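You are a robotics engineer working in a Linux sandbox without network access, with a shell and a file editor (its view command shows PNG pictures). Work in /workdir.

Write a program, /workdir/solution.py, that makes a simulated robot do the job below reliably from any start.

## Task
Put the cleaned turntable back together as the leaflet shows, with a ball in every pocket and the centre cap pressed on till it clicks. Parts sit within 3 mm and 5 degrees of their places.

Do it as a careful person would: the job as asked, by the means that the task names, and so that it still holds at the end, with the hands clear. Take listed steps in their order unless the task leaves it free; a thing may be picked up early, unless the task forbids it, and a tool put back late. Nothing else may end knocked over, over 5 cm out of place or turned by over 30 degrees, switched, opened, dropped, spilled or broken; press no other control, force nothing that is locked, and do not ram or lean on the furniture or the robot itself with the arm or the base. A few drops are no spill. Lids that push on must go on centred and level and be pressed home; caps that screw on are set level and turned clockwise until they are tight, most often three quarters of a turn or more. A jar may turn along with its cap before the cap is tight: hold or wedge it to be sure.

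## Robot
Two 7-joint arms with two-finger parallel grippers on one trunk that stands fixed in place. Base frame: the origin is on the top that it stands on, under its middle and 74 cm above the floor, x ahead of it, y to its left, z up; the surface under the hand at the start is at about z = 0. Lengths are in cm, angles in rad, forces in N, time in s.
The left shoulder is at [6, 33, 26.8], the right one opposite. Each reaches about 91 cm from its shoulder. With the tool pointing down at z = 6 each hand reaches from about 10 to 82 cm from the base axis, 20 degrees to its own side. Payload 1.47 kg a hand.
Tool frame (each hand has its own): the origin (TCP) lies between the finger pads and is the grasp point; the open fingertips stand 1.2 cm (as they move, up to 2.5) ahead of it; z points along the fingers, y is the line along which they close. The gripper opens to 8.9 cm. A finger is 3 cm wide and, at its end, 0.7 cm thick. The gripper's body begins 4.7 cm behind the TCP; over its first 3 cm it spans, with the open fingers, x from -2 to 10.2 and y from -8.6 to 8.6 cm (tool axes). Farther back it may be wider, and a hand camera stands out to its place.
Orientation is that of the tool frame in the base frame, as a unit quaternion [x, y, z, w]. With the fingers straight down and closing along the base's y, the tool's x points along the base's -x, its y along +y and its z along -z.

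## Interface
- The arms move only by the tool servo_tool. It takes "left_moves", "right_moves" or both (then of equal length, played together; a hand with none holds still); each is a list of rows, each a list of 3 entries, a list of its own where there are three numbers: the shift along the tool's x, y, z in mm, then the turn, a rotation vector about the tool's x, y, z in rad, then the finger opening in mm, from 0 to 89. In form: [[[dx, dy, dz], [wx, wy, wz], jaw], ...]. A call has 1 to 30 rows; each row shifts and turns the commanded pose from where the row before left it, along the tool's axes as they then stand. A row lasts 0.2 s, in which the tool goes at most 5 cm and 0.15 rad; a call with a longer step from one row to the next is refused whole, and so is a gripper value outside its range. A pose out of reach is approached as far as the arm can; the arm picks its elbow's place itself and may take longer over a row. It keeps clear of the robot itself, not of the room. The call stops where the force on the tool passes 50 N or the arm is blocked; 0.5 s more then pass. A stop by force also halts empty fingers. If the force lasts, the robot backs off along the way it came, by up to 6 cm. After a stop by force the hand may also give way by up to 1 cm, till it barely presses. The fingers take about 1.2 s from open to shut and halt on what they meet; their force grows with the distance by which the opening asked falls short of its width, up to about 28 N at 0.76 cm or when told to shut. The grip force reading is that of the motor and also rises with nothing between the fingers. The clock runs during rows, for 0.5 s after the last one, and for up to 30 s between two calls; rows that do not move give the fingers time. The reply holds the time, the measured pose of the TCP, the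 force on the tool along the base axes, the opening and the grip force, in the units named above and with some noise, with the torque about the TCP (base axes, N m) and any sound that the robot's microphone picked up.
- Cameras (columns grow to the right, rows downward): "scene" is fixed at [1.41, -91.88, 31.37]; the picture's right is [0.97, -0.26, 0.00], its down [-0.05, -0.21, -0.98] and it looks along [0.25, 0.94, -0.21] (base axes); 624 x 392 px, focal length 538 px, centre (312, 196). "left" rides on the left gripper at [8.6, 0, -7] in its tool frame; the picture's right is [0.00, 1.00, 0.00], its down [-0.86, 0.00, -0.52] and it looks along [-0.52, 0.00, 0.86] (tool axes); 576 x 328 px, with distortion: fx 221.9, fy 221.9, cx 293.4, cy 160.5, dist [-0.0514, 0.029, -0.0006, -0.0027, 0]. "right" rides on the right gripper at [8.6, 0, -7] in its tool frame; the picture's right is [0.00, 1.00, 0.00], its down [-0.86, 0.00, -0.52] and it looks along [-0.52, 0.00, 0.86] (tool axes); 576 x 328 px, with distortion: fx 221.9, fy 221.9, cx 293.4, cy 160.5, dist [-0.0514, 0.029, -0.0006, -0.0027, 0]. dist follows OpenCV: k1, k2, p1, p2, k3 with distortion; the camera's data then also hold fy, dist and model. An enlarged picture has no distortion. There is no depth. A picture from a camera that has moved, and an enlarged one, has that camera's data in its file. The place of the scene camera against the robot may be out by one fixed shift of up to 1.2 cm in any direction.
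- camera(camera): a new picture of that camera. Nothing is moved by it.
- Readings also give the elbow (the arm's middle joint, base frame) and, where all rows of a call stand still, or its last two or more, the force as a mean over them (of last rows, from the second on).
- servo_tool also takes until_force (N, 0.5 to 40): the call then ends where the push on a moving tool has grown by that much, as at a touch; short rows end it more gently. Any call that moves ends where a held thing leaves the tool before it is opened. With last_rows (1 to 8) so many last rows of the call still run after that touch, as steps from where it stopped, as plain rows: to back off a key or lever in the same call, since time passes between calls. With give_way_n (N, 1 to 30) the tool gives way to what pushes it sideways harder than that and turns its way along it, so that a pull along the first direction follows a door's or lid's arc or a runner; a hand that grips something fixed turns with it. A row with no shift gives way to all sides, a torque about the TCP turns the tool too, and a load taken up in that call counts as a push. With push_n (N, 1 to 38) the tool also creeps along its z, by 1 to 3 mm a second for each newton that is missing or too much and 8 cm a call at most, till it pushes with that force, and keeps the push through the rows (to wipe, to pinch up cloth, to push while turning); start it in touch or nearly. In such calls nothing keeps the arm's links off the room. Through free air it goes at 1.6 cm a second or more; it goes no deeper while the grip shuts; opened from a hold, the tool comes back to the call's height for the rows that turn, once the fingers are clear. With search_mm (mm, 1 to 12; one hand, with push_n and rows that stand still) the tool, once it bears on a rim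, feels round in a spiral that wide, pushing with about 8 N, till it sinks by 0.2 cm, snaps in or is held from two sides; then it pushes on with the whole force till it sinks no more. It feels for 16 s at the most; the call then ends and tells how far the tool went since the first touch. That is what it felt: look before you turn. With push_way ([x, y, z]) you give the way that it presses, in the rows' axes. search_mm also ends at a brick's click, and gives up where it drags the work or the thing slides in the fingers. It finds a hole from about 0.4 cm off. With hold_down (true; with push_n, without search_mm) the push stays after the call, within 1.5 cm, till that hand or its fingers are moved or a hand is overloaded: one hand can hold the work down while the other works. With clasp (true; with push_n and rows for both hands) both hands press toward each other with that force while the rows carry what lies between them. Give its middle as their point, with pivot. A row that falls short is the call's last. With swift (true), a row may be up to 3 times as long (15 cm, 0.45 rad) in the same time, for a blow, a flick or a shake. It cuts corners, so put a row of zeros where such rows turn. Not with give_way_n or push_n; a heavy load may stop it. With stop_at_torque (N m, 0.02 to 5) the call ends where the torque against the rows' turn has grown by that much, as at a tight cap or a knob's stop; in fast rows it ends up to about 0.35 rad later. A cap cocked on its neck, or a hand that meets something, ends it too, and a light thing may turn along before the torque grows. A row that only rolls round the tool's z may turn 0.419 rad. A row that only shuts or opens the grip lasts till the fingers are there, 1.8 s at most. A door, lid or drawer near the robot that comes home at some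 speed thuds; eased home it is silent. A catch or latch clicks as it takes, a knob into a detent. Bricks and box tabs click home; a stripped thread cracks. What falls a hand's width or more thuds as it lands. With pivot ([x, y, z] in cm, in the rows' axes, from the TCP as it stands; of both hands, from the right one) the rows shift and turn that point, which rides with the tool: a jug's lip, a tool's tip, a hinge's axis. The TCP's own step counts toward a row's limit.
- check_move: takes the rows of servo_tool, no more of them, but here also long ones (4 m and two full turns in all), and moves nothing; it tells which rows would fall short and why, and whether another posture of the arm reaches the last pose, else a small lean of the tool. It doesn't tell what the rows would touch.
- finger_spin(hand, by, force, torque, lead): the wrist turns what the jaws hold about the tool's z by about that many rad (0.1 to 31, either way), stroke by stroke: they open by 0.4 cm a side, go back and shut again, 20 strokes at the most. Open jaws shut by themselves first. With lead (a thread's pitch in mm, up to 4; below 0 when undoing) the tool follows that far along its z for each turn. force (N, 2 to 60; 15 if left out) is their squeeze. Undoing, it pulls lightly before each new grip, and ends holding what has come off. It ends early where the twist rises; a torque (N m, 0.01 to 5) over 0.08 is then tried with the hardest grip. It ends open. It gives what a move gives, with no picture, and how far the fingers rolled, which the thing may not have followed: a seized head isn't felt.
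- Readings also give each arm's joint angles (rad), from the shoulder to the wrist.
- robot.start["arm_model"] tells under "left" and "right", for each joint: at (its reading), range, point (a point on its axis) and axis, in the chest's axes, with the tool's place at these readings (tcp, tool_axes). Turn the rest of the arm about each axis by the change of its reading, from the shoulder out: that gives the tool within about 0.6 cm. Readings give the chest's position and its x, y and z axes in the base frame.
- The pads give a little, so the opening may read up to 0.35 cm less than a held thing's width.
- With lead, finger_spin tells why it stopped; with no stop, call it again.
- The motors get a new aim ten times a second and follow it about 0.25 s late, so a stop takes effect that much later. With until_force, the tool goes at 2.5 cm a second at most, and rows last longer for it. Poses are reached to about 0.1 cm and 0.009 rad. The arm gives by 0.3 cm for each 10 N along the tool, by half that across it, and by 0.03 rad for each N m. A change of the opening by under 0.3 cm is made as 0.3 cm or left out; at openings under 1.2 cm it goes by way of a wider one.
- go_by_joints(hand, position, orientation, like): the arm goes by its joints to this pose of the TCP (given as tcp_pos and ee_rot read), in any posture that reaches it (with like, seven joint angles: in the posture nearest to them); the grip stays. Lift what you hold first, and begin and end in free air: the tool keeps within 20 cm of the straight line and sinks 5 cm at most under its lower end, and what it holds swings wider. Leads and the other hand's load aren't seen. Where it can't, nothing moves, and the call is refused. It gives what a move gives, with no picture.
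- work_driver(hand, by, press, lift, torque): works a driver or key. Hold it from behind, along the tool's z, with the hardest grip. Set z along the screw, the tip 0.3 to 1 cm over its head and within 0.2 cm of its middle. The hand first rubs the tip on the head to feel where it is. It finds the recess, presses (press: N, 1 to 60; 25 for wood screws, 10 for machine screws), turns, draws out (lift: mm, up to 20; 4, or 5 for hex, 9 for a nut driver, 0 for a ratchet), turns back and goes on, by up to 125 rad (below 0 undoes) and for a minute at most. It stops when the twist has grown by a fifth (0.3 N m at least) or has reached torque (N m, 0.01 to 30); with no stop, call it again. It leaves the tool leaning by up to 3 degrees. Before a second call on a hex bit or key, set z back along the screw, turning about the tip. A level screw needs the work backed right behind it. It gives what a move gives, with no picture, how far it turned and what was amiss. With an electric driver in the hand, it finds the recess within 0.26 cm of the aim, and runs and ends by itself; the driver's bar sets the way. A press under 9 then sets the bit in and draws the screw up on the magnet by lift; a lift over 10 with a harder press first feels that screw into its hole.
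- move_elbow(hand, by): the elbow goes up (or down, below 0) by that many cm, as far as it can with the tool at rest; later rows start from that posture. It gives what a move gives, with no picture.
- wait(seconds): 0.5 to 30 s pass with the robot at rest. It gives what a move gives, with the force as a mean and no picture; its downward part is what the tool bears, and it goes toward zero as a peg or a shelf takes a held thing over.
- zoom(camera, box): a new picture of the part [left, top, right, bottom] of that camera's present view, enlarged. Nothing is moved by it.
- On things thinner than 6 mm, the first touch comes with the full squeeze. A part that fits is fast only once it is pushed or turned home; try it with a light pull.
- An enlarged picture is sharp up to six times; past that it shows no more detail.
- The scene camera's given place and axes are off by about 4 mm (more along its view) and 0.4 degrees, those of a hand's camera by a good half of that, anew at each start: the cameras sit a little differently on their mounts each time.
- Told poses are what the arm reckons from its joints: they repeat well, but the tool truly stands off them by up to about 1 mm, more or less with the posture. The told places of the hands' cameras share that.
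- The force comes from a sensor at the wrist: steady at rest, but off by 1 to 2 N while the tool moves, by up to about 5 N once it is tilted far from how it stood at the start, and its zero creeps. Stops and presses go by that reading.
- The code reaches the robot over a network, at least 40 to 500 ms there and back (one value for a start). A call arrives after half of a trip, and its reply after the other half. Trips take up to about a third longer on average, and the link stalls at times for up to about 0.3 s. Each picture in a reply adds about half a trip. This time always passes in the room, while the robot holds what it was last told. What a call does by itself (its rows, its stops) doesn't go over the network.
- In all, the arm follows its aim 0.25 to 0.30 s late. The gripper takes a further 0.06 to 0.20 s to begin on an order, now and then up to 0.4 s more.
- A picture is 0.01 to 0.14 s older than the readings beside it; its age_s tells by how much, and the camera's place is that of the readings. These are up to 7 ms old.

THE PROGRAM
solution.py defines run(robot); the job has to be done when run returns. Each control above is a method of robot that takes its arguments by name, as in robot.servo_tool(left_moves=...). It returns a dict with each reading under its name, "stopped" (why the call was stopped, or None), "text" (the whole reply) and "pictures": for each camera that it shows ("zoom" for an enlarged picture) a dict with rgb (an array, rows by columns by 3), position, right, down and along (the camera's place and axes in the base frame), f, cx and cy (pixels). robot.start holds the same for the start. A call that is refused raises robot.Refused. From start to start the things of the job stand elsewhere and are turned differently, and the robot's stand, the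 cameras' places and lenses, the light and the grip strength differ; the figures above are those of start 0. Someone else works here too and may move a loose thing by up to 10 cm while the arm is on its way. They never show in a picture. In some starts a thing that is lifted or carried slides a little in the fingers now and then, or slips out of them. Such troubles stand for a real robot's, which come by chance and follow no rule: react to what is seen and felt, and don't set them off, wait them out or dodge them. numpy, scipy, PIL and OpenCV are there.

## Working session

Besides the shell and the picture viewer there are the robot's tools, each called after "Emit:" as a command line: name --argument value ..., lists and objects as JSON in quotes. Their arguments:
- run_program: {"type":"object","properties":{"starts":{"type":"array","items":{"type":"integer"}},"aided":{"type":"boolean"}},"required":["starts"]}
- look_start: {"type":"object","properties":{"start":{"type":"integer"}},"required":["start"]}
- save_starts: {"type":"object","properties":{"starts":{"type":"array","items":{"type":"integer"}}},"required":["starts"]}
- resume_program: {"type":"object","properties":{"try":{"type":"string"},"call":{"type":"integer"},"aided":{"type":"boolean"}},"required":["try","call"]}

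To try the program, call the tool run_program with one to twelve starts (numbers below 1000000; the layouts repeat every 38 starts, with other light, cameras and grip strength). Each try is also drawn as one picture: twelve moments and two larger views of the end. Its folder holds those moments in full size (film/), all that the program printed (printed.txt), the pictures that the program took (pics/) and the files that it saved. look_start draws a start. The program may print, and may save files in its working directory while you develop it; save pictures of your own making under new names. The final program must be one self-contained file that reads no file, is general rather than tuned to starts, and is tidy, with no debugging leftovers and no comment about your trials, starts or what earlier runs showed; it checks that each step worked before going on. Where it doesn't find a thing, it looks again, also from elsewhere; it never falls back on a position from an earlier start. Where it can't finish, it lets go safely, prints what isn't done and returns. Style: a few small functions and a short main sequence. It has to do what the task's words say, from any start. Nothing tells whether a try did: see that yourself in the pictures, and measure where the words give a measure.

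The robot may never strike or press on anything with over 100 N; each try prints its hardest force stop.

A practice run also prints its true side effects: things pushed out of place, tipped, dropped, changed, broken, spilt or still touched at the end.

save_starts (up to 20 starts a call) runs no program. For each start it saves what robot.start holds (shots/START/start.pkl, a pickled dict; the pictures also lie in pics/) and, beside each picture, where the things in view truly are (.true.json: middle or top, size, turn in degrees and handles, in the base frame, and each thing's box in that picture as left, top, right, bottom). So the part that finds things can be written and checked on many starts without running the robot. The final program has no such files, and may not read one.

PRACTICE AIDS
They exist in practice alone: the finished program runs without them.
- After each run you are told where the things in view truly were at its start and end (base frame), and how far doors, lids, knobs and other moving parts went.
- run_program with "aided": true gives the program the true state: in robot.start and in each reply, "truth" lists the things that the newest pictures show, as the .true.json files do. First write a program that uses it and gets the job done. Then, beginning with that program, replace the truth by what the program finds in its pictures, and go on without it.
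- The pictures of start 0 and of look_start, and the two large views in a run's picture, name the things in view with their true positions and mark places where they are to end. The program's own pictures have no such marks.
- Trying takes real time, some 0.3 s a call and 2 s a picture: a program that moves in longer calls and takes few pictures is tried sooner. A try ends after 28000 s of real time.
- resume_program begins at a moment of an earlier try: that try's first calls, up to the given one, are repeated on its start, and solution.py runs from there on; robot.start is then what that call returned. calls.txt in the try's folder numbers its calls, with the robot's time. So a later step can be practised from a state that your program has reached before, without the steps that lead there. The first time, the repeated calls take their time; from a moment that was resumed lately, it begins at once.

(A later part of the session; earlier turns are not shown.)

```bash
cd /workdir; cat > lay.py <<'E'
import json,pickle,glob,os,cv2,numpy as np
def things(s):
    out=[]
    for c in ('scene','left','right'):
        for t in json.load(open(f'shots/{s}/pics/000_{c}.true.json'))['things']:
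            if not any(o['name']==t['name'] and o['centre']==t['centre'] for o in out): out.append(t)
    return out
if __name__=='__main__':
    tiles=[]
    for s in range(38):
        im=np.full((300,200,3),255,np.uint8)
        P=lambda x,y:(int((x+10)*2),int((75-y)*2))
        cv2.circle(im,P(6,33),13,(0,0,0),1);cv2.circle(im,P(6,-33),13,(0,0,0),1)
        th=things(s)
        col={'brass bush':(0,120,200),'ball cage':(0,200,220),'top race':(120,120,120),'turntable platter':(200,100,100),'centre cap':(0,0,255),'turntable foot':(150,150,0),'steel ball':(0,0,0)}
        for t in th:
            x,y,z=t['centre']
            if t['name'] in col: cv2.circle(im,P(x,y),max(2,int(t['size'][0])),col[t['name']],-1)
            else:
                b=cv2.boxPoints((P(x,y),(t['size'][0]*2,t['size'][1]*2),-t['yaw']))
                cv2.polylines(im,[b.astype(int)],True,(0,150,0),1)
        cv2.putText(im,f"{s} n={len(th)}",(5,15),0,.5,(0,0,0));cv2.rectangle(im,(0,0),(199,299),(0,0,0))
        tiles.append(im)
        odd=[(t['name'],t['centre'],t['size'],t['tilt']) for t in th if t['tilt'] or t['foot_top_z'][0]!=0 or t['name'] not in list(col)+['leaflet','ball holder']]
        if odd: print(s,odd)
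    tiles+= [tiles[0]*0]*2
    cv2.imwrite('lay.png',np.vstack([np.hstack(tiles[i*10:i*10+10]) for i in range(4)]))
    from collections import defaultdict
    D=defaultdict(list)
    for s in range(38):
        th=things(s); f=[t for t in th if t['name']=='turntable foot'][0]['centre']
        for t in th: D[t['name']].append(t['centre']+t['size']+[t['centre'][0]-f[0],t['centre'][1]-f[1]])
    for k,v in D.items(): print(k,len(v),np.min(v,0).round(1),np.max(v,0).round(1))
    for s in range(38):
        d=pickle.load(open(f'shots/{s}/start.pkl','rb'))
        print(s,d['left_tcp_pos'],d['right_tcp_pos'],d['pictures']['scene']['position'],d['left_joint angles'],d['right_joint angles'])
E
python3 lay.py
```

```text
27 [('chocolate brownie', [30.6, -70.0, 1.1], [4.6, 7.0, 2.2], 0)]
33 [('steel ball', [38.5, -25.4, 0.8], [1.6, 1.6, 1.6], 15)]
37 [('steel ball', [48.5, -52.3, 0.8], [1.6, 1.6, 1.6], 171)]
brass bush 37 [ 11.9 -32.7   1.9   1.9   1.9   3.8 -21.7 -40.2] [50.6 31.1  1.9  1.9  1.9  3.8 17.9 20.7]
ball cage 38 [  4.8 -52.1   0.7  11.3  11.3   1.5 -23.5 -35. ] [28.6 14.4  0.7 11.3 11.3  1.5 -5.   2.4]
steel ball 299 [  8.2 -66.8   0.8   1.6   1.6   1.6 -25.4 -43.8] [64.9 24.   0.8  1.6  1.6  1.6 31.3 12.7]
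top race 38 [ 16.4  -8.5   0.9  10.8  10.8   1.8 -17.2  11.5] [46.3 34.8  0.9 10.8 10.8  1.8 12.7 21.1]
turntable platter 38 [ 18.7   4.8   1.5  20.   20.    3.  -14.9  23.5] [46.5 58.8  1.5 20.  20.   3.  12.9 43.3]
centre cap 36 [  2.8 -21.5   0.6   2.8   2.8   1.1 -21.9 -21.4] [51.2 42.9  0.6  2.8  2.8  1.1 17.6 25.9]
ball holder 36 [ 32.1 -48.5   0.7  17.5   9.    1.4   6.  -27.8] [ 42.1  -8.5   0.7  17.5   9.    1.4   8.5 -23.4]
leaflet 38 [ 51.6 -23.7  13.3  42.   19.3  26.5  27.3  -5.3] [63.5 21.7 13.3 42.  19.3 26.5 29.9  4.7]
turntable foot 38 [ 23.6 -23.    5.3  15.   15.   10.6   0.    0. ] [33.6 17.   5.3 15.  15.  10.6  0.   0. ]
chocolate brownie 1 [ 30.6 -70.    1.1   4.6   7.    2.2  -3.  -77. ] [ 30.6 -70.    1.1   4.6   7.    2.2  -3.  -77. ]
0 [46.23, -0.6, 35.48] [34.86, -40.36, 32.89] [  1.41 -91.88  31.37] [0.55, 0.173, 0.168, 1.468, -0.028, 1.504, -2.426] [-0.883, -0.707, 0.435, 2.292, 0.278, 1.51, 2.58]
1 [44.25, 13.48, 27.37] [41.84, -19.99, 25.81] [ 12.73 -89.16  42.7 ] [0.703, -0.162, -0.216, 2.082, -0.037, 1.22, -2.639] [1.4, -0.541, -0.881, 2.257, -0.429, 1.278, -2.414]
2 [35.66, 16.23, 35.42] [37.78, -10.28, 35.33] [-24.38 -31.4   92.92] [1.066, -0.513, -0.407, 2.114, -0.197, 1.506, -2.421] [0.927, -0.305, -0.255, 1.981, -0.077, 1.456, -2.45]
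3 [39.67, 23.8, 28.95] [38.34, -8.22, 32.41] [  5.11 -70.58  33.69] [1.407, -0.759, -0.84, 2.253, -0.541, 1.47, -2.351] [0.796, -0.246, -0.124, 2.021, -0.031, 1.365, -2.459]
4 [41.25, 21.03, 26.55] [38.05, -9.16, 34.55] [  1.55 100.75  66.73] [1.443, -0.628, -0.899, 2.255, -0.492, 1.34, -2.368] [0.803, -0.269, -0.14, 1.981, -0.038, 1.428, -2.468]
5 [36.95, 12.94, 30.1] [41.03, -21.38, 32.31] [-24.5  -41.73  86.51] [1.061, -0.41, -0.403, 2.197, -0.162, 1.33, -2.416] [1.377, -0.597, -0.794, 2.117, -0.415, 1.478, -2.423]
6 [38.4, -7.5, 32.62] [38.48, -42.53, 35.81] [   1.08 -112.01   38.15] [0.843, 0.14, 0.059, 1.59, -0.009, 1.414, -2.241] [-0.998, -0.56, 0.51, 2.103, 0.265, 1.541, 2.578]
7 [40.68, 22.07, 31.17] [37.46, -11.45, 30.4] [  8.92   3.25 108.52] [0.648, -0.412, -0.281, 2.185, -0.113, 1.354, -2.728] [0.925, -0.347, -0.276, 2.157, -0.096, 1.319, -2.452]
8 [37.6, 26.95, 33.04] [38.38, -7.62, 28.4] [-28.4  -24.48  82.73] [1.391, -0.883, -0.757, 2.197, -0.562, 1.655, -2.342] [0.73, -0.225, -0.058, 2.115, -0.016, 1.251, -2.466]
9 [34.84, 18.06, 35.62] [34.57, -18.3, 35.36] [  9.89 -11.24 103.44] [1.07, -0.581, -0.419, 2.147, -0.223, 1.534, -2.417] [1.077, -0.595, -0.422, 2.162, -0.234, 1.534, -2.414]
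10 [45.9, -6.12, 23.54] [32.49, -50.35, 26.95] [ -5.36 -91.17  37.17] [0.574, 0.302, 0.236, 1.644, -0.075, 1.204, -2.316] [-0.937, -0.581, 0.29, 2.426, 0.164, 1.281, 2.4]
11 [44.6, 12.33, 27.54] [37.88, -26.52, 33.85] [  1.12   9.17 109.13] [0.901, -0.143, -0.384, 2.049, -0.058, 1.227, -2.602] [1.279, -0.784, -0.709, 2.176, -0.478, 1.607, -2.428]
12 [38.42, 25.75, 32.14] [38.1, -9.05, 30.53] [ -9.86 -20.09 100.99] [1.415, -0.85, -0.785, 2.203, -0.564, 1.609, -2.334] [0.775, -0.267, -0.119, 2.094, -0.033, 1.312, -2.47]
13 [40.13, 36.32, 26.65] [45.54, -8.12, 27.9] [ -8.35  29.63 107.94] [1.105, -0.846, -0.888, 2.321, -0.625, 1.464, -2.644] [0.466, -0.037, 0.094, 1.934, 0.003, 1.244, -2.585]
14 [46.28, 2.86, 25.72] [37.73, -26.81, 31.89] [ 10.8  -92.47  48.82] [0.438, 0.094, 0.215, 1.848, -0.024, 1.201, -2.48] [1.257, -0.803, -0.719, 2.241, -0.494, 1.564, -2.428]
15 [45.36, 9.22, 26.75] [47.66, -34.03, 28.89] [ -7.24  -9.1  107.45] [0.471, -0.056, 0.072, 1.99, 0.003, 1.208, -2.601] [1.208, -0.473, -1.028, 2.068, -0.412, 1.349, -2.813]
16 [46.15, 28.97, 26.69] [37.31, -11.71, 36.29] [-13.5    0.23 104.76] [1.319, -0.532, -1.018, 2.159, -0.463, 1.312, -2.644] [1.038, -0.356, -0.354, 1.986, -0.119, 1.492, -2.429]
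17 [44.18, 49.88, 35.51] [38.84, -4.83, 33.24] [ 11.5  -62.75  65.05] [-0.93, -0.229, 0.449, 1.892, 0.098, 1.457, 2.637] [0.63, -0.159, 0.072, 1.913, 0.012, 1.388, -2.442]
18 [37.99, 26.4, 33.9] [37.69, -10.51, 35.47] [ -6.65 -33.11  82.62] [1.119, -0.693, -0.628, 2.183, -0.387, 1.552, -2.527] [0.89, -0.309, -0.225, 1.983, -0.068, 1.459, -2.461]
19 [41.44, 20.57, 29.53] [44.83, -11.54, 25.65] [ -3.89  28.59 104.51] [1.367, -0.564, -0.815, 2.18, -0.408, 1.384, -2.429] [0.571, -0.105, -0.063, 2.073, -0.007, 1.171, -2.63]
20 [31.89, -2.92, 36.48] [37.65, -40.37, 33.15] [   1.47 -105.11   34.87] [0.834, -0.113, 0.105, 1.773, 0.01, 1.484, -2.206] [-0.852, -0.6, 0.454, 2.222, 0.251, 1.475, 2.648]
21 [41.82, 19.72, 27.31] [35.13, -17.23, 35.63] [ -1.21 -12.11 109.16] [0.667, -0.333, -0.274, 2.234, -0.093, 1.23, -2.704] [1.098, -0.557, -0.431, 2.129, -0.223, 1.531, -2.407]
22 [38.98, -3.82, 29.24] [6.85, -73.04, 30.37] [  9.32 -93.47  85.33] [0.763, 0.052, 0.08, 1.794, -0.005, 1.295, -2.297] [-1.391, -0.269, -0.14, 2.1, -0.038, 1.309, 1.625]
23 [43.56, 15.53, 30.14] [42.68, -17.92, 28.97] [1.0000e-02 7.6700e+00 1.0736e+02] [0.698, -0.225, -0.237, 2.061, -0.054, 1.3, -2.66] [1.429, -0.464, -0.864, 2.135, -0.358, 1.337, -2.435]
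24 [36.94, 13.12, 36.11] [41.04, -21.32, 30.03] [ -6.43 -37.65  95.86] [1.061, -0.403, -0.382, 2.023, -0.148, 1.497, -2.423] [1.381, -0.607, -0.819, 2.18, -0.435, 1.421, -2.412]
25 [35.01, 17.54, 36.21] [43.62, -15.66, 26.56] [-24.91 -35.01  90.41] [1.068, -0.557, -0.41, 2.117, -0.213, 1.545, -2.421] [1.452, -0.358, -0.901, 2.145, -0.295, 1.237, -2.459]
26 [32.8, 21.46, 36.49] [43.36, -16.12, 27.52] [ -5.3  -23.91  98.77] [0.925, -0.672, -0.337, 2.192, -0.206, 1.592, -2.491] [1.449, -0.384, -0.89, 2.133, -0.309, 1.274, -2.452]
27 [46.24, -0.59, 30.19] [24.82, -68.32, 28.98] [-17.58 -16.53 119.27] [0.433, 0.161, 0.29, 1.641, -0.047, 1.347, -2.412] [-1.597, -0.297, 0.454, 2.135, 0.134, 1.278, 1.943]
28 [41.82, 19.84, 26.44] [36.88, -13.21, 33.52] [-13.62  13.54 106.8 ] [0.663, -0.332, -0.276, 2.258, -0.094, 1.204, -2.705] [1.066, -0.419, -0.396, 2.107, -0.161, 1.426, -2.417]
29 [39.72, 23.73, 31.42] [38.8, -5.54, 34.98] [ -3.79  36.5  108.97] [1.428, -0.754, -0.817, 2.183, -0.524, 1.536, -2.353] [0.632, -0.173, 0.056, 1.876, 0.014, 1.435, -2.454]
30 [38.93, -4.24, 33.05] [43.91, -49.83, 28.58] [-16.94  -4.71 114.48] [0.768, 0.063, 0.082, 1.674, -0.005, 1.405, -2.29] [-1.237, -0.297, 0.726, 2.096, 0.204, 1.276, 2.546]
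31 [46.56, 34.28, 27.01] [44.66, -12.16, 28.38] [ 12.37 -68.72  39.88] [-1.052, -0.401, 0.885, 2.157, 0.323, 1.262, 2.833] [0.724, -0.134, -0.216, 2.023, -0.031, 1.25, -2.621]
32 [38.3, 8.33, 33.98] [32.02, -22.51, 36.55] [ -9.49  -7.25 110.97] [0.737, -0.246, -0.073, 1.977, -0.017, 1.408, -2.471] [1.037, -0.744, -0.403, 2.208, -0.269, 1.634, -2.428]
33 [41.38, 20.68, 32.11] [36.4, -14.5, 31.88] [  2.69 -22.92  98.33] [0.658, -0.368, -0.267, 2.126, -0.098, 1.374, -2.712] [1.082, -0.469, -0.426, 2.183, -0.192, 1.393, -2.409]
34 [42.84, 31.89, 25.53] [38.79, -5.47, 31.99] [  5.21 -65.48  47.91] [0.916, -0.511, -0.752, 2.304, -0.361, 1.25, -2.787] [0.63, -0.175, 0.063, 1.963, 0.01, 1.351, -2.452]
35 [38.23, 8.61, 28.99] [40.04, -23.24, 30.68] [  6.25 -83.14  50.35] [0.834, -0.253, -0.166, 2.122, -0.044, 1.271, -2.454] [1.333, -0.672, -0.782, 2.203, -0.459, 1.466, -2.416]
36 [39.43, 24.25, 27.37] [37.6, -10.92, 36.16] [-11.71   1.36 108.23] [1.393, -0.777, -0.852, 2.302, -0.562, 1.438, -2.349] [0.981, -0.326, -0.302, 1.972, -0.096, 1.482, -2.44]
37 [38.88, -4.51, 31.33] [37.63, -52.52, 35.51] [ -8.82 -94.14  79.35] [0.782, 0.066, 0.073, 1.717, -0.009, 1.36, -2.286] [-1.016, -0.387, 0.368, 2.032, 0.136, 1.475, 2.456]
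```

View /workdir/lay.png

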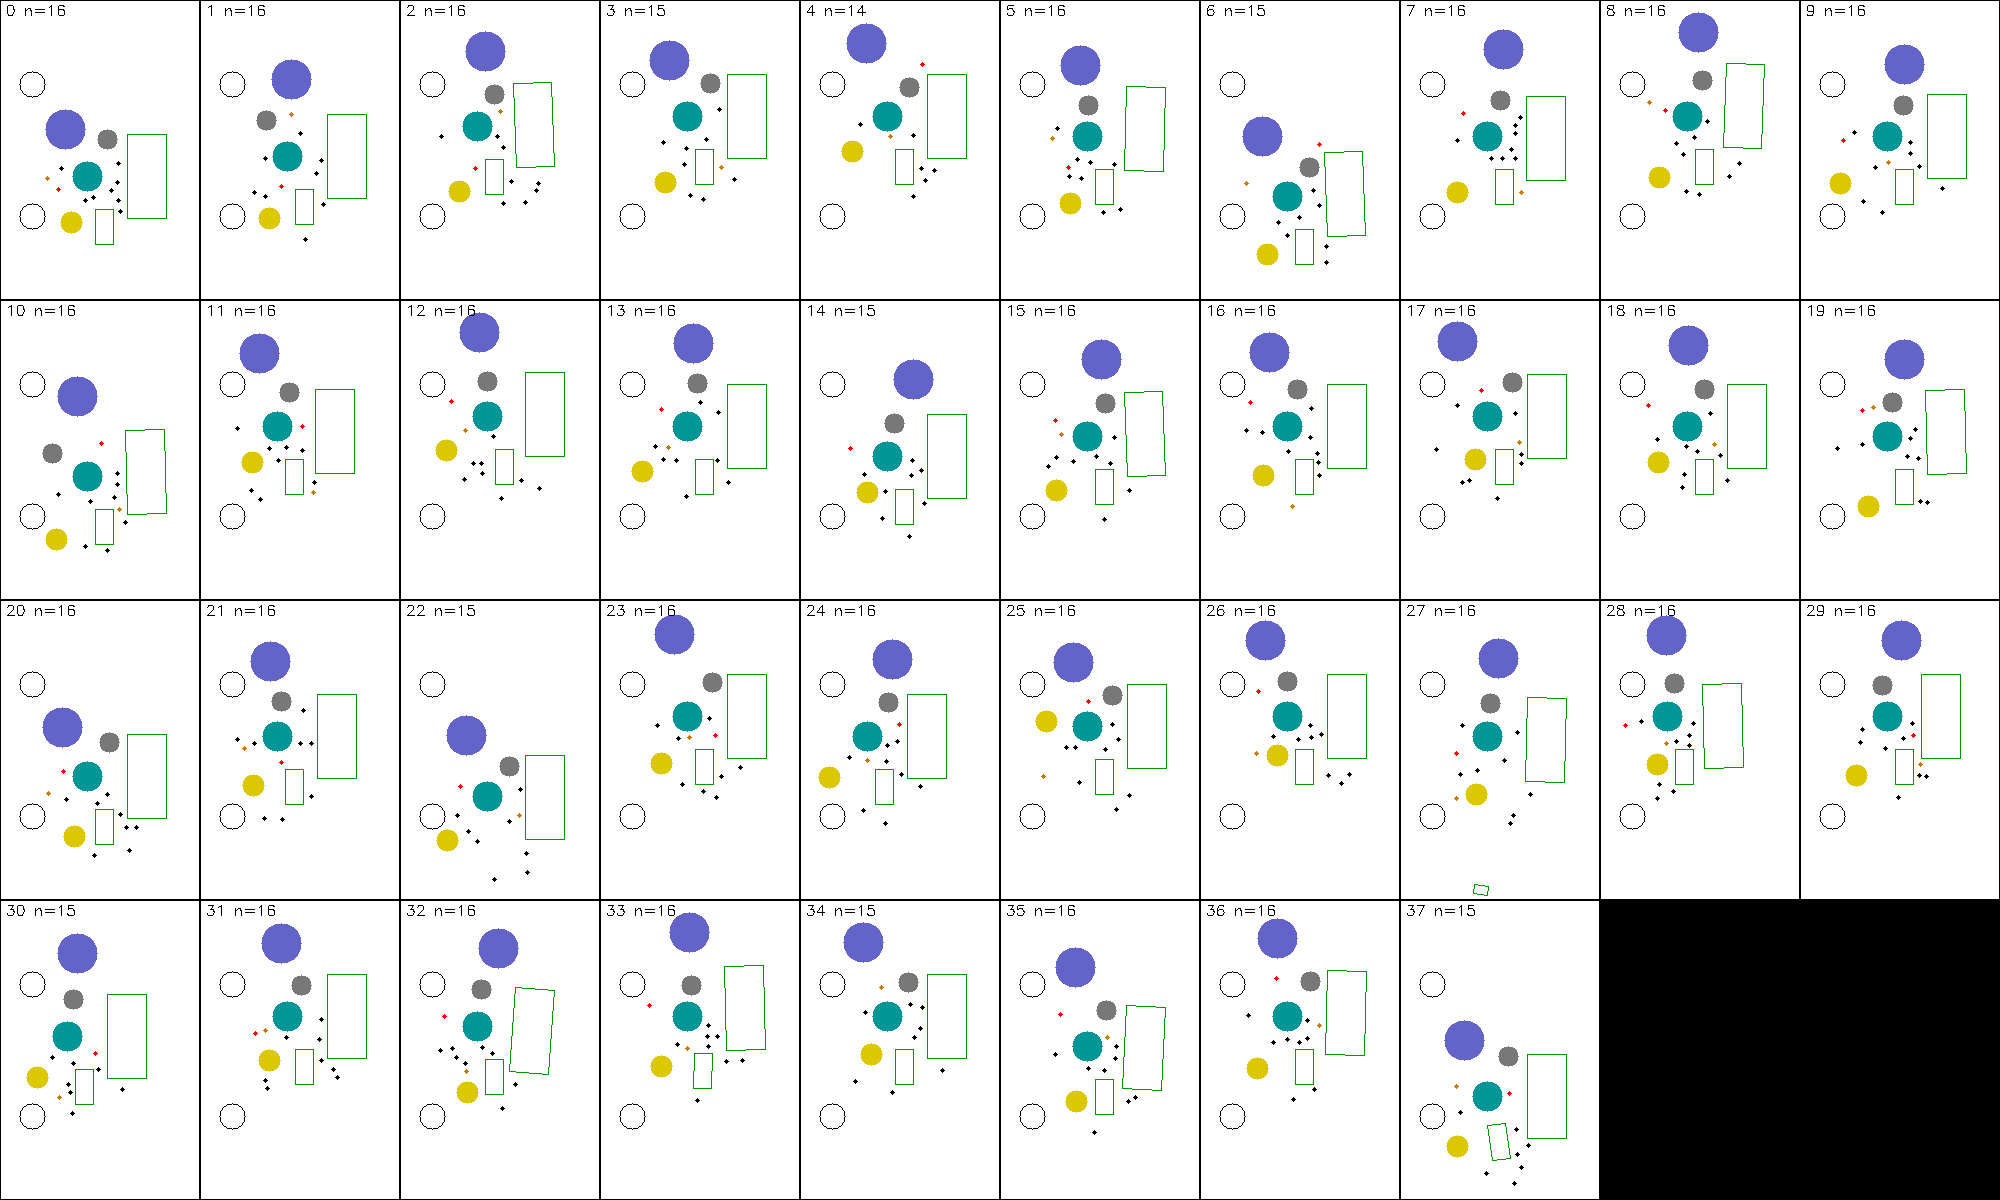

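```bash
cd /workdir; python3 -c "
import pickle,cv2,numpy as np
T=[];U=[]
for s in range(38):
    d=pickle.load(open(f'shots/{s}/start.pkl','rb'))
    im=cv2.resize(d['pictures']['scene']['rgb'][...,::-1],(400,251),interpolation=cv2.INTER_AREA);cv2.putText(im,str(s),(5,20),0,.7,(0,255,0),2);T.append(im)
    im=cv2.resize(d['pictures']['right']['rgb'][...,::-1],(400,228),interpolation=cv2.INTER_AREA);cv2.putText(im,str(s),(5,20),0,.7,(0,255,0),2);U.append(im)
T+=[T[0]*0]*2;U+=[U[0]*0]*2
cv2.imwrite('a.png',np.vstack([np.hstack(T[i*5:i*5+5]) for i in range(8)]))
cv2.imwrite('b.png',np.vstack([np.hstack(U[i*5:i*5+5]) for i in range(8)]))
"
```

```text
(no output)
```

View /workdir/a.png

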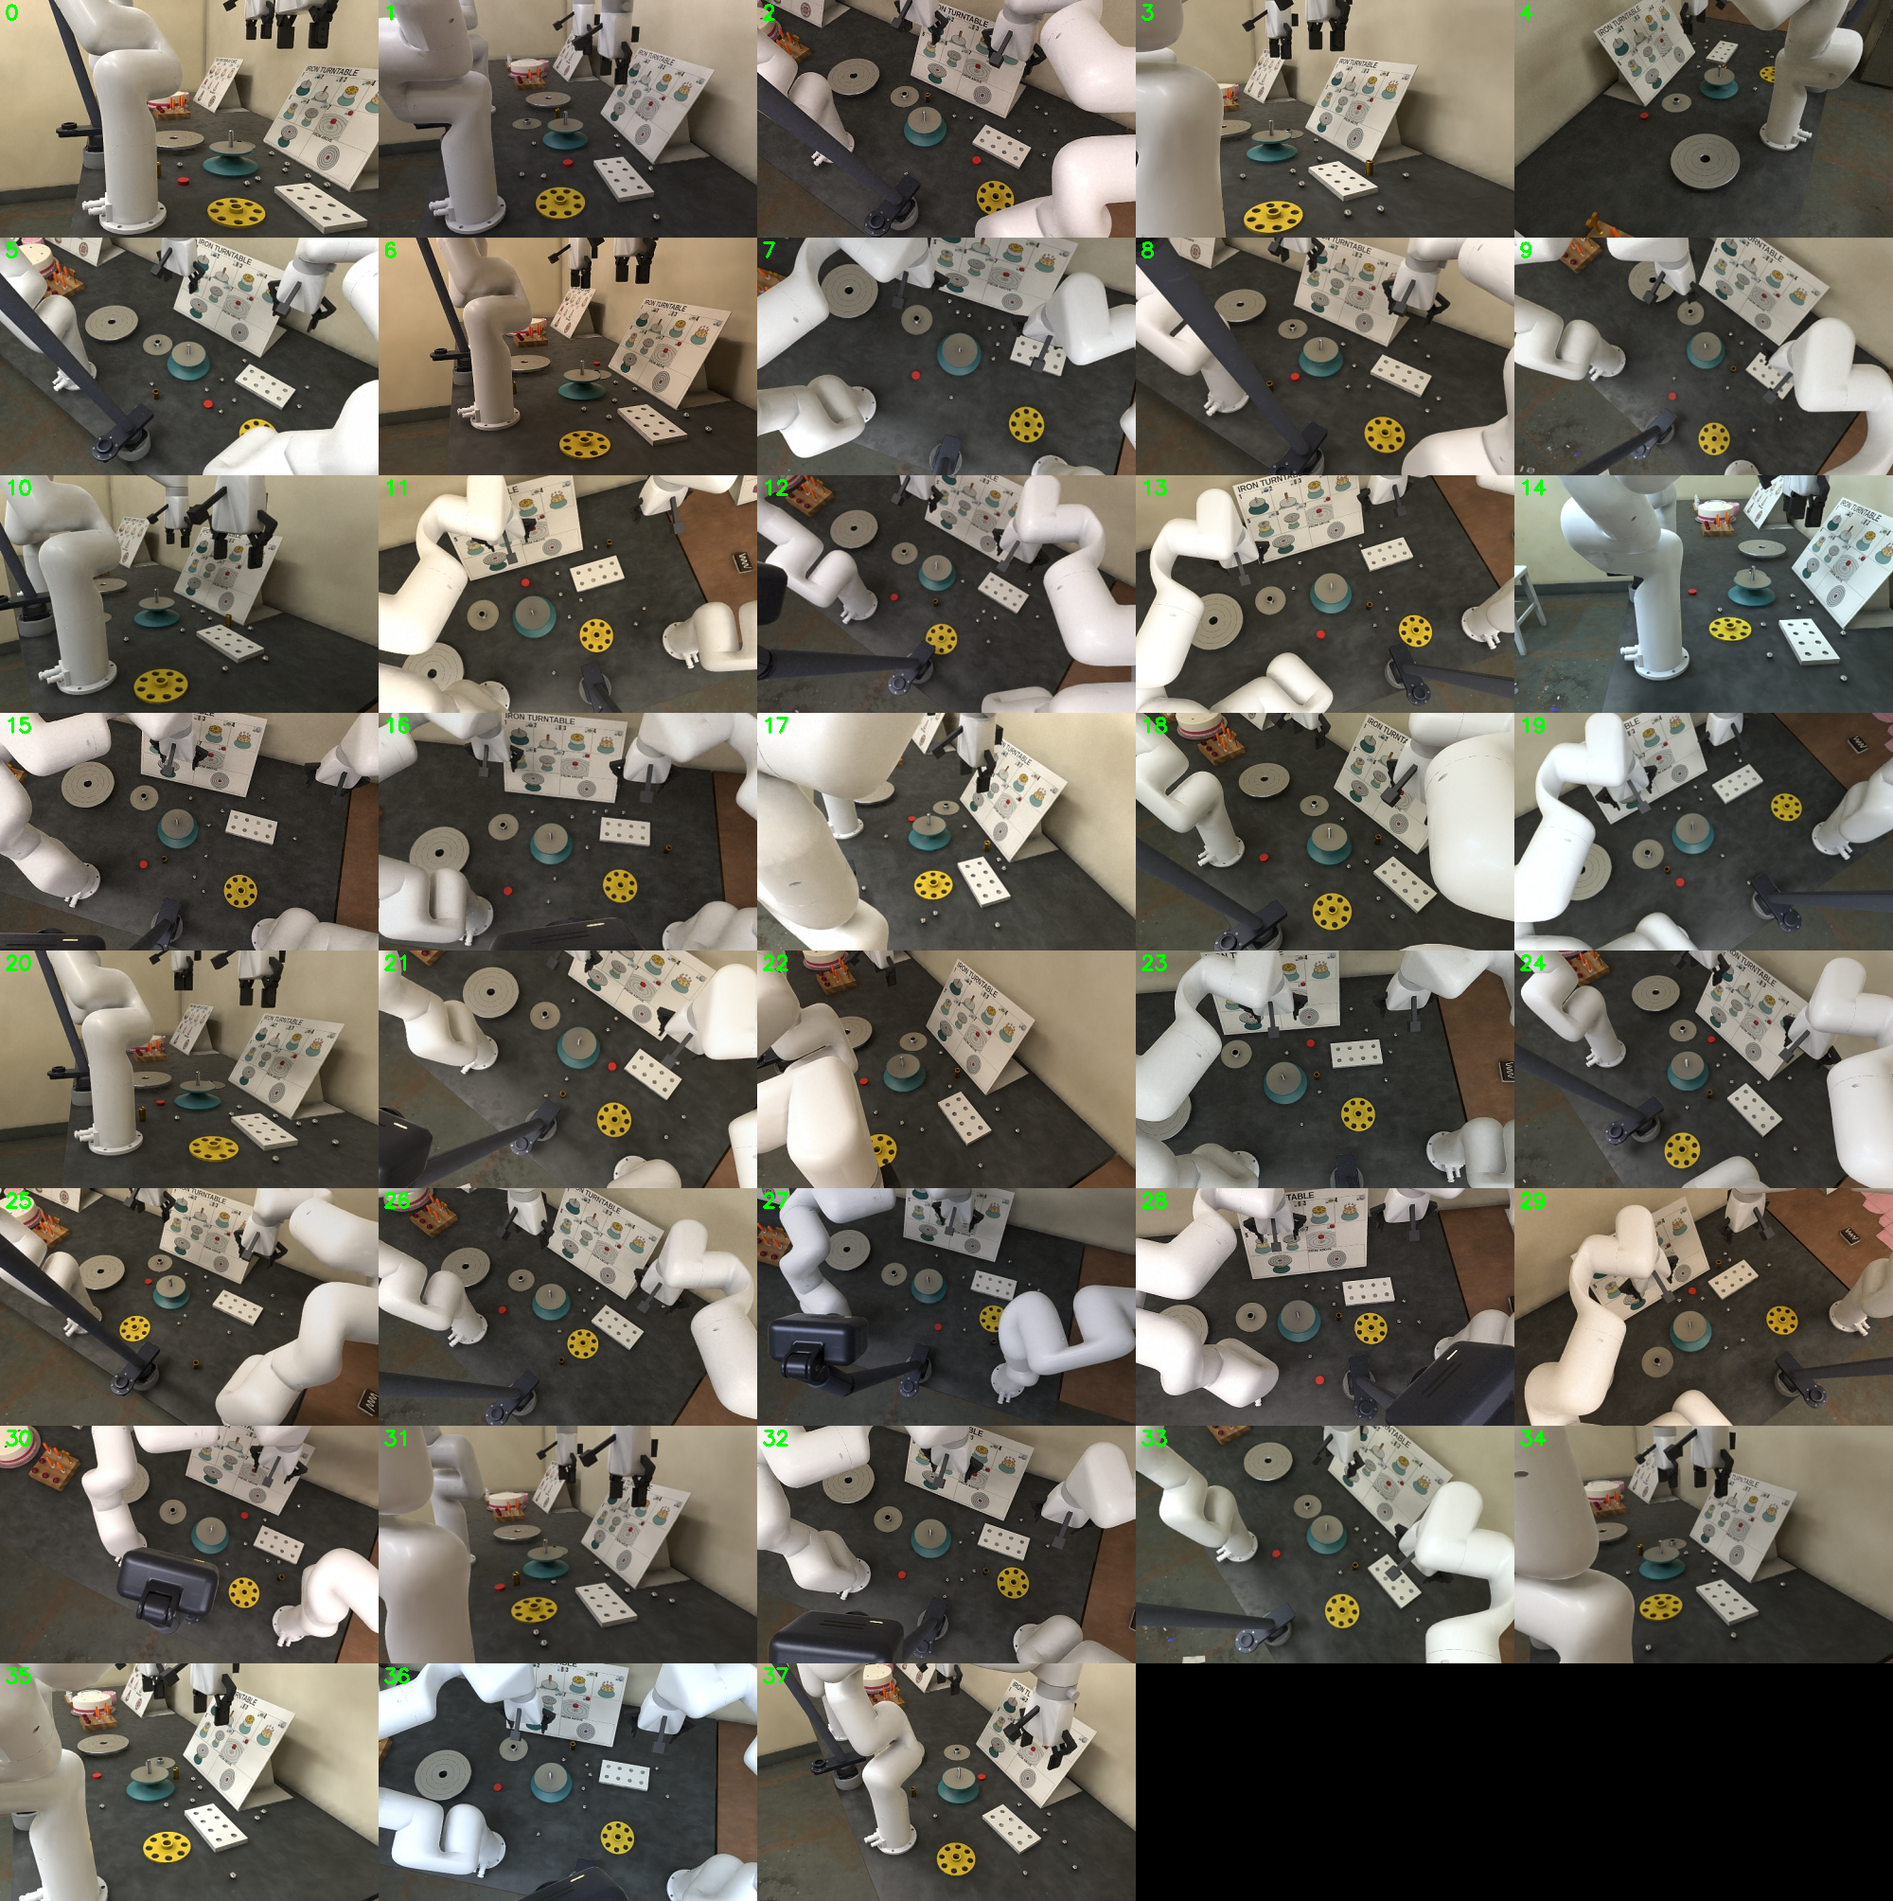

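```bash
cd /workdir; cat > base.py <<'E'
import numpy as np, cv2, pickle
from scipy.spatial.transform import Rotation as Rot
DOWN=np.diag([-1.,1,-1])
def ori(yaw=0,pitch=0,roll=0):
    return Rot.from_euler('z',yaw,degrees=True).as_matrix()@DOWN@Rot.from_euler('YX',[pitch,roll],degrees=True).as_matrix()
class B:
    def __init__(s,robot):
        s.r=robot; s.last=robot.start; s.jaw={h:min(89,s.last[h+'_width']*10) for h in('left','right')}; s.n=0
    def pose(s,h):
        return np.array(s.last[h+'_tcp_pos']),Rot.from_quat(s.last[h+'_ee_rot']).as_matrix()
    def rows(s,h,p,R,jaw=None,step=4.,start=None):
        p0,R0=start or s.pose(h); p=np.array(p,float)
        if jaw is not None: s.jaw[h]=jaw
        w=Rot.from_matrix(R0.T@R).as_rotvec()
        n=int(max(1,np.ceil(np.linalg.norm(p-p0)/step),np.ceil(np.linalg.norm(w)/.14)))
        out=[];Rc=R0
        for i in range(n):
            out.append([list(map(float,Rc.T@(p-p0)/n*10)),list(map(float,w/n)),float(s.jaw[h])]);Rc=Rc@Rot.from_rotvec(w/n).as_matrix()
        return out
    def servo(s,h,rows,**k):
        for i in range(0,len(rows),30):
            s.last=s.r.servo_tool(**{h+'_moves':rows[i:i+30]},**k)
        return s.last
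    def go(s,h,p,R=None,jaw=None,step=4.,**k):
        if R is None: R=s.pose(h)[1]
        r=s.servo(h,s.rows(h,p,R,jaw,step),**k)
        print(h,'go',np.round(p,2),'->',r[h+'_tcp_pos'],'F',r[h+'_wrist_force'],'M',r[h+'_moment'],'w',r[h+'_width'],'g',r[h+'_grip_force'],r['stopped'],'t',r['time_s'],list(r.get('pictures',{})))
        return r
    def grip(s,h,jaw):
        s.jaw[h]=jaw
        r=s.servo(h,[[[0,0,0],[0,0,0],jaw]]);print(h,'grip',jaw,r[h+'_tcp_pos'],'w',r[h+'_width'],'g',r[h+'_grip_force'],'F',r[h+'_wrist_force']);return r
    def pic(s,c,name=None,box=None):
        r=s.r.camera(camera=c) if box is None else s.r.zoom(camera=c,box=[int(b) for b in box])
        p=r['pictures'][c if box is None else 'zoom']
        if name:
            cv2.imwrite(name+'.png',p['rgb'][...,::-1]);pickle.dump(dict(p,truth=r.get('truth'),state={k:v for k,v in s.last.items() if k not in('pictures','truth')}),open(name+'.pkl','wb'))
        return r,p
    def camat(s,h,target,dist,yaw,elev):
        # camera looks at target from dist, elev degrees above the horizon
        R=ori(yaw,-(59-elev))
        a=R@np.array([-.515,0,.857])
        c=np.array(target)-dist*a
        return s.go(h,c-R@np.array([8.6,0,-7]),R)
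E
cat > e1.py <<'E'
def run(robot):
    b=B(robot)
    print(ori(0,-20)@np.array([-.515,0,.857]))
    r=b.go('left',[35,20,35],ori())
    print(r['text']); print(r.keys())
    b.go('right',[35,-30,35],ori())
    b.camat('right',[62,-13,13],36,0,36)
    r,p=b.pic('right','leaf'); print(r['text'],r.keys())
    r,p=b.pic('right','leafz',[150,60,440,260]); print(r['text'],{k:(v if k!='rgb' else v.shape) for k,v in p.items()})
    for i,bx in enumerate([[150,60,295,160],[290,60,435,160],[150,140,295,240],[290,140,435,240]]):
        r,p=b.pic('right',f'leafz{i}',bx); print({k:(v if k!='rgb' else v.shape) for k,v in p.items()})
    for n,t,d,yaw,el in [('foot',[33.6,-13,6],24,60,45),('cage',[25.7,-36.4,1],20,0,55),('cap',[19,-19.9,1],22,90,59),('bush',[13.5,-14.4,2],22,90,59)]:
        b.camat('right',t,d,yaw,el)
        b.pic('right',n); b.pic('right',n+'z',[213,100,373,220] if n in('foot','cage') else [253,130,333,190])
    b.go('right',[35,-30,35],ori())
    for n,t,d,yaw,el in [('race',[43.7,5.3,1],20,-30,55),('platter',[22.9,10.5,2],26,-60,50)]:
        b.camat('left',t,d,yaw,el)
        b.pic('left',n); b.pic('left',n+'z',[200,90,386,230])
E
cat base.py e1.py > solution.py
```

```text
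(no output)
```

Emit:
run_program --starts '[0]' --aided true

```text
start 0: the program ran to its end; ended at 32 s after 28 calls; force stops 0; side effects: none; picture: runs/004_start0/film.png
truly, at the start (base frame, cm): brass bush middle [13.5, -14.4, 1.9], turned -151.0 degrees; ball cage middle [25.7, -36.4, 0.7], turned 119.0 degrees; steel ball middle [36.5, -23.6, 0.8], turned -98.0 degrees; steel ball middle [50.3, -30.9, 0.8], turned -175.0 degrees; steel ball middle [45.9, -20.1, 0.8], turned 18.0 degrees; steel ball middle [49.2, -6.8, 0.8], turned 15.0 degrees; steel ball middle [49.1, -25.2, 0.8], turned 95.0 degrees; steel ball middle [32.8, -25.4, 0.8], turned -85.0 degrees; steel ball middle [48.7, -16.3, 0.8], turned -133.0 degrees; steel ball middle [20.5, -9.4, 0.8], turned 110.0 degrees; top race middle [43.7, 5.3, 0.9], turned -107.0 degrees; turntable platter middle [22.9, 10.5, 1.5], turned 14.0 degrees; centre cap middle [19.0, -19.9, 0.6], turned 165.0 degrees; ball holder middle [42.1, -38.5, 0.7], turned -90.0 degrees; leaflet middle [63.5, -13.0, 13.3], turned -90.0 degrees; turntable foot middle [33.6, -13.0, 5.3], turned -90.0 degrees
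truly, at the end (base frame, cm): brass bush middle [13.5, -14.4, 1.9], turned -151.0 degrees; ball cage middle [25.7, -36.4, 0.7], turned 119.0 degrees; steel ball middle [36.5, -23.6, 0.8], turned -98.0 degrees; steel ball middle [50.3, -30.9, 0.8], turned -175.0 degrees; steel ball middle [45.9, -20.1, 0.8], turned 18.0 degrees; steel ball middle [49.2, -6.8, 0.8], turned 15.0 degrees; steel ball middle [49.1, -25.2, 0.8], turned 95.0 degrees; steel ball middle [32.8, -25.4, 0.8], turned -85.0 degrees; steel ball middle [48.7, -16.3, 0.8], turned -133.0 degrees; steel ball middle [20.5, -9.4, 0.8], turned 110.0 degrees; top race middle [43.7, 5.3, 0.9], turned -107.0 degrees; turntable platter middle [22.9, 10.5, 1.5], turned 14.0 degrees; centre cap middle [19.0, -19.9, 0.6], turned 165.0 degrees; turntable foot middle [33.6, -13.0, 5.3], turned -90.0 degrees; ball holder middle [42.1, -38.5, 0.7], turned -90.0 degrees; sugar rose middle [26.4, 53.3, 2.7], turned -90.0 degrees
'truth', 'pictures'])
right go [ 35 -30  35] -> [34.98, -30.0, 34.97] F [0.5, -0.1, 0.3] M [0.02, 0.07, 0.0] w 8.88 g 0.0 None t 3.8 []
right go [ 43.53 -13.    31.07] -> [43.61, -12.98, 31.12] F [0.3, -0.4, -0.3] M [0.07, 0.04, 0.04] w 8.88 g 0.0 None t 5.7 []
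taken dict_keys(['stopped', 'text', 'taken', 'truth', 'pictures'])
1.59 times; it has an f, cx and cy of its own {'position': array([ 32.9 , -12.97,  34.3 ]), 'right': array([0.0032, 1.    , 0.0021]), 'down': array([ 0.5908, -0.0035,  0.8068]), 'along': array([ 0.8068, -0.0014, -0.5908]), 'f': 353.1, 'cx': 283.7, 'cy': 163.7, 'age_s': 0.03, 'rgb': (326, 576, 3)}
{'position': array([ 32.9 , -12.97,  34.31]), 'right': array([0.0031, 1.    , 0.002 ]), 'down': array([ 0.5909, -0.0035,  0.8068]), 'along': array([ 0.8068, -0.0013, -0.5909]), 'f': 712.1, 'cx': 518.6, 'cy': 327.7, 'age_s': 0.032, 'rgb': (326, 576, 3)}
{'position': array([ 32.9 , -12.97,  34.31]), 'right': array([0.0031, 1.    , 0.002 ]), 'down': array([ 0.5908, -0.0034,  0.8068]), 'along': array([ 0.8068, -0.0013, -0.5908]), 'f': 706.7, 'cx': 61.6, 'cy': 327.7, 'age_s': 0.045, 'rgb': (326, 576, 3)}
{'position': array([ 32.9 , -12.97,  34.31]), 'right': array([0.0031, 1.    , 0.002 ]), 'down': array([ 0.5908, -0.0034,  0.8068]), 'along': array([ 0.8068, -0.0014, -0.5908]), 'f': 712.6, 'cx': 518.9, 'cy': 66.5, 'age_s': 0.047, 'rgb': (326, 576, 3)}
{'position': array([ 32.9 , -12.97,  34.31]), 'right': array([0.0031, 1.    , 0.002 ]), 'down': array([ 0.5908, -0.0034,  0.8068]), 'along': array([ 0.8068, -0.0013, -0.5908]), 'f': 707.9, 'cx': 61.5, 'cy': 66.4, 'age_s': 0.039, 'rgb': (326, 576, 3)}
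right go [ 30.13 -19.    18.26] -> [30.19, -18.96, 18.13] F [0.0, 0.1, 0.1] M [0.0, 0.01, -0.01] w 8.88 g 0.1 None t 11.9 []
right go [ 23.3 -36.4  11. ] -> [24.58, -33.0, 12.42] F [0.0, -0.1, 0.1] M [0.01, 0.01, 0.01] w 8.88 g 0.1 None t 15.9 []
right go [ 19.   -22.63  12.85] -> [24.53, -32.88, 12.44] F [0.3, -0.2, 0.0] M [0.03, 0.05, 0.01] w 8.88 g 0.0 None t 18.2 []
right go [ 13.5  -17.13  13.85] -> [24.53, -32.88, 12.45] F [0.3, -0.3, 0.0] M [0.05, 0.05, 0.01] w 8.88 g 0.0 None t 20.5 []
right go [ 35 -30  35] -> [35.11, -29.96, 35.06] F [0.1, 0.1, 0.2] M [-0.01, 0.01, 0.01] w 8.88 g 0.1 None t 24.0 []
left go [41.62  6.5  11.  ] -> [41.63, 6.55, 11.01] F [-0.2, 0.2, -0.4] M [-0.02, -0.03, -0.02] w 8.88 g 0.0 None t 26.6 []
left go [19.34 16.67 16.34] -> [19.35, 16.61, 16.35] F [-0.1, 0.3, -0.6] M [-0.06, -0.02, -0.01] w 8.88 g 0.1 None t 30.6 []
```

```bash
cd /workdir/runs/004_start0; ls . pics film; head -c 2500 printed.txt; cat calls.txt; python3 -c "
import cv2,numpy as np
r=lambda n:cv2.resize(cv2.imread(n+'.png'),(900,510),interpolation=cv2.INTER_CUBIC)
cv2.imwrite('/workdir/a.png',np.vstack([np.hstack([r('leafz0'),r('leafz1')]),np.hstack([r('leafz2'),r('leafz3')])]))
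r=lambda n:cv2.resize(cv2.imread(n+'.png'),(576,328))
cv2.imwrite('/workdir/b.png',np.vstack([np.hstack([r(n) for n in l]) for l in [['foot','footz','cagez'],['race','racez','cage'],['platter','platterz','leafz']]]))
"
```

```text
.:
bush.pkl
bush.png
bushz.pkl
bushz.png
cage.pkl
cage.png
cagez.pkl
cagez.png
calls.txt
cap.pkl
cap.png
capz.pkl
capz.png
film
film.png
foot.pkl
foot.png
footz.pkl
footz.png
leaf.pkl
leaf.png
leafz.pkl
leafz.png
leafz0.pkl
leafz0.png
leafz1.pkl
leafz1.png
leafz2.pkl
leafz2.png
leafz3.pkl
leafz3.png
pics
platter.pkl
platter.png
platterz.pkl
platterz.png
printed.txt
race.pkl
race.png
racez.pkl
racez.png
solution.py

film:
00_0s.png
01_6s.png
02_6s.png
03_12s.png
04_12s.png
05_18s.png
06_18s.png
07_24s.png
08_24s.png
09_31s.png
10_31s.png
11_32s.png

pics:
000_left.json
000_left.png
000_right.json
000_right.png
000_scene.json
000_scene.png
005_right.json
005_right.png
006_zoom.json
006_zoom.png
007_zoom.json
007_zoom.png
008_zoom.json
008_zoom.png
009_zoom.json
009_zoom.png
010_zoom.json
010_zoom.png
013_right.json
013_right.png
014_zoom.json
014_zoom.png
016_right.json
016_right.png
017_zoom.json
017_zoom.png
020_right.json
020_right.png
021_zoom.json
021_zoom.png
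023_right.json
023_right.png
024_zoom.json
024_zoom.png
028_left.json
028_left.png
029_zoom.json
029_zoom.png
032_left.json
032_left.png
033_zoom.json
033_zoom.png
[ 0.77705296  0.         -0.6291762 ]
left go [35 20 35] -> [34.99, 20.02, 34.96] F [0.0, 0.2, 0.0] M [-0.03, 0.0, 0.0] w 8.88 g 0.0 None t 2.1 []
time_s: 2.1
left_tcp_pos: [34.99, 20.02, 34.96]
left_ee_rot: [-0.001, 1.0, -0.001, -0.001]
left_wrist_force: [0.0, 0.2, 0.0]
left_moment: [-0.03, 0.0, 0.0]
left_width: 8.88
left_grip_force: 0.0
left_joint angles: [0.429, -0.539, -0.007, 2.189, -0.002, 1.492, -2.717]
left_elbow: [-3.61, 37.39, 54.6]
right_tcp_pos: [34.86, -40.36, 32.89]
right_ee_rot: [-0.001, 1.0, 0.0, 0.001]
right_wrist_force: [0.0, 0.0, 0.2]
right_moment: [0.0, 0.01, 0.0]
right_width: 8.88
right_grip_force: 0.0
right_joint angles: [-0.881, -0.705, 0.435, 2.292, 0.278, 1.51, 2.58]
right_elbow: [-2.09, -19.7, 52.2]
left joints allow a turn about the tool's z of: [1.745, -6.283]
chest position: [-0.01, -0.01, 26.78]
chest axes: [[1.0, 0.0001, 0.0], [-0.0001, 1.0, 0.0], [0.0, 0.0, 1.0]]
dict_keys(['stopped', 'text', 'time_s', 'left_tcp_pos', 'left_ee_rot', 'left_wrist_force', 'left_moment', 'left_width', 'left_grip_force', 'left_joint angles', 'left_elbow', 'right_tcp_pos', 'right_ee_rot', 'right_wrist_force', 'right_moment', 'right_width', 'right_grip_force', 'right_joint angles', 'right_elbow', "left joints allow a turn about the tool's z of", 'chest position', 'chest axes', 'truth', 'pictures'])
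right go [ 35 -30  35] -> [34.98, -30.0, 34.97] F [0.5, -0.1, 0.3] M [0.02, 0.07, 0.0] w 8.88 g 0.0 None t 3.8 []
right go [ 43.53 -13.    31.07] -> [43.61, -12.98, 31.12] F [0.3, -0.4, -0.3] M [0.07, 0.04, 0.04] w 8.88 g 0.0 None t 5.7 []
taken dict_keys(['stopped', 'text', 'taken', 'truth', 'pictures'])
1.59 times; it has an f, cx and cy of its own {'position': array([ 32.9 , -12.97,  34.3 ]), 'right': array([0.0032, 1.    , 0.0021]), 'down': array([ 0.5908, -0.0035,  0.8068]), 'along': array([ 0.8068, -0.0014, -0.5908]), 'f': 353.1, 'cx': 283.7, 'cy': 163.7, 'age_s': 0.03, 'rgb': (326, 576, 3)}
{'position': array([ 32.9 , -12.97,  34.31]), 'right': array([0.0031, 1.    , 0.002 ]), 'down': array([ 0.5909, -0.0035,  0.8068]), 'along': array([ 0.8068, -0.0013, -0.5909]), 'f': 712.1, 'cx': 518.6, 'cy': 327.7, 'age_s': 0.032, 'rgb': (326, 576, 3)}
{'position': array([ 32.9 , -12.97,  34.31]), 'right': array([0.0031, 1.    , 0.002 ]), 'down': array([ 0.5908, -0.0034,  0.8068]), 'along': array([ 0.8068, -0.0013, -0.5908]), 'f': 706.7, 'cx': 61.6, 'cy': 327.7, 'age_s': 0.045, 'rgb': (326, 576, 3)}
{'position': array([ 32.9 , -12.97,  34.31]), 'right': array([1 2.1 s servo_tool
2 3.8 s servo_tool
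3 5.7 s servo_tool
4 6.1 s camera
5 6.7 s zoom
6 7.3 s zoom
7 7.9 s zoom
8 8.5 s zoom
9 9.1 s zoom
10 11.9 s servo_tool
11 12.3 s camera
12 12.9 s zoom
13 15.9 s servo_tool
14 16.2 s camera
15 16.8 s zoom
16 18.2 s servo_tool
17 18.6 s camera
18 19.2 s zoom
19 20.5 s servo_tool
20 20.9 s camera
21 21.5 s zoom
22 24.0 s servo_tool
23 26.6 s servo_tool
24 27.0 s camera
25 27.6 s zoom
26 30.6 s servo_tool
27 30.9 s camera
28 31.6 s zoom
```

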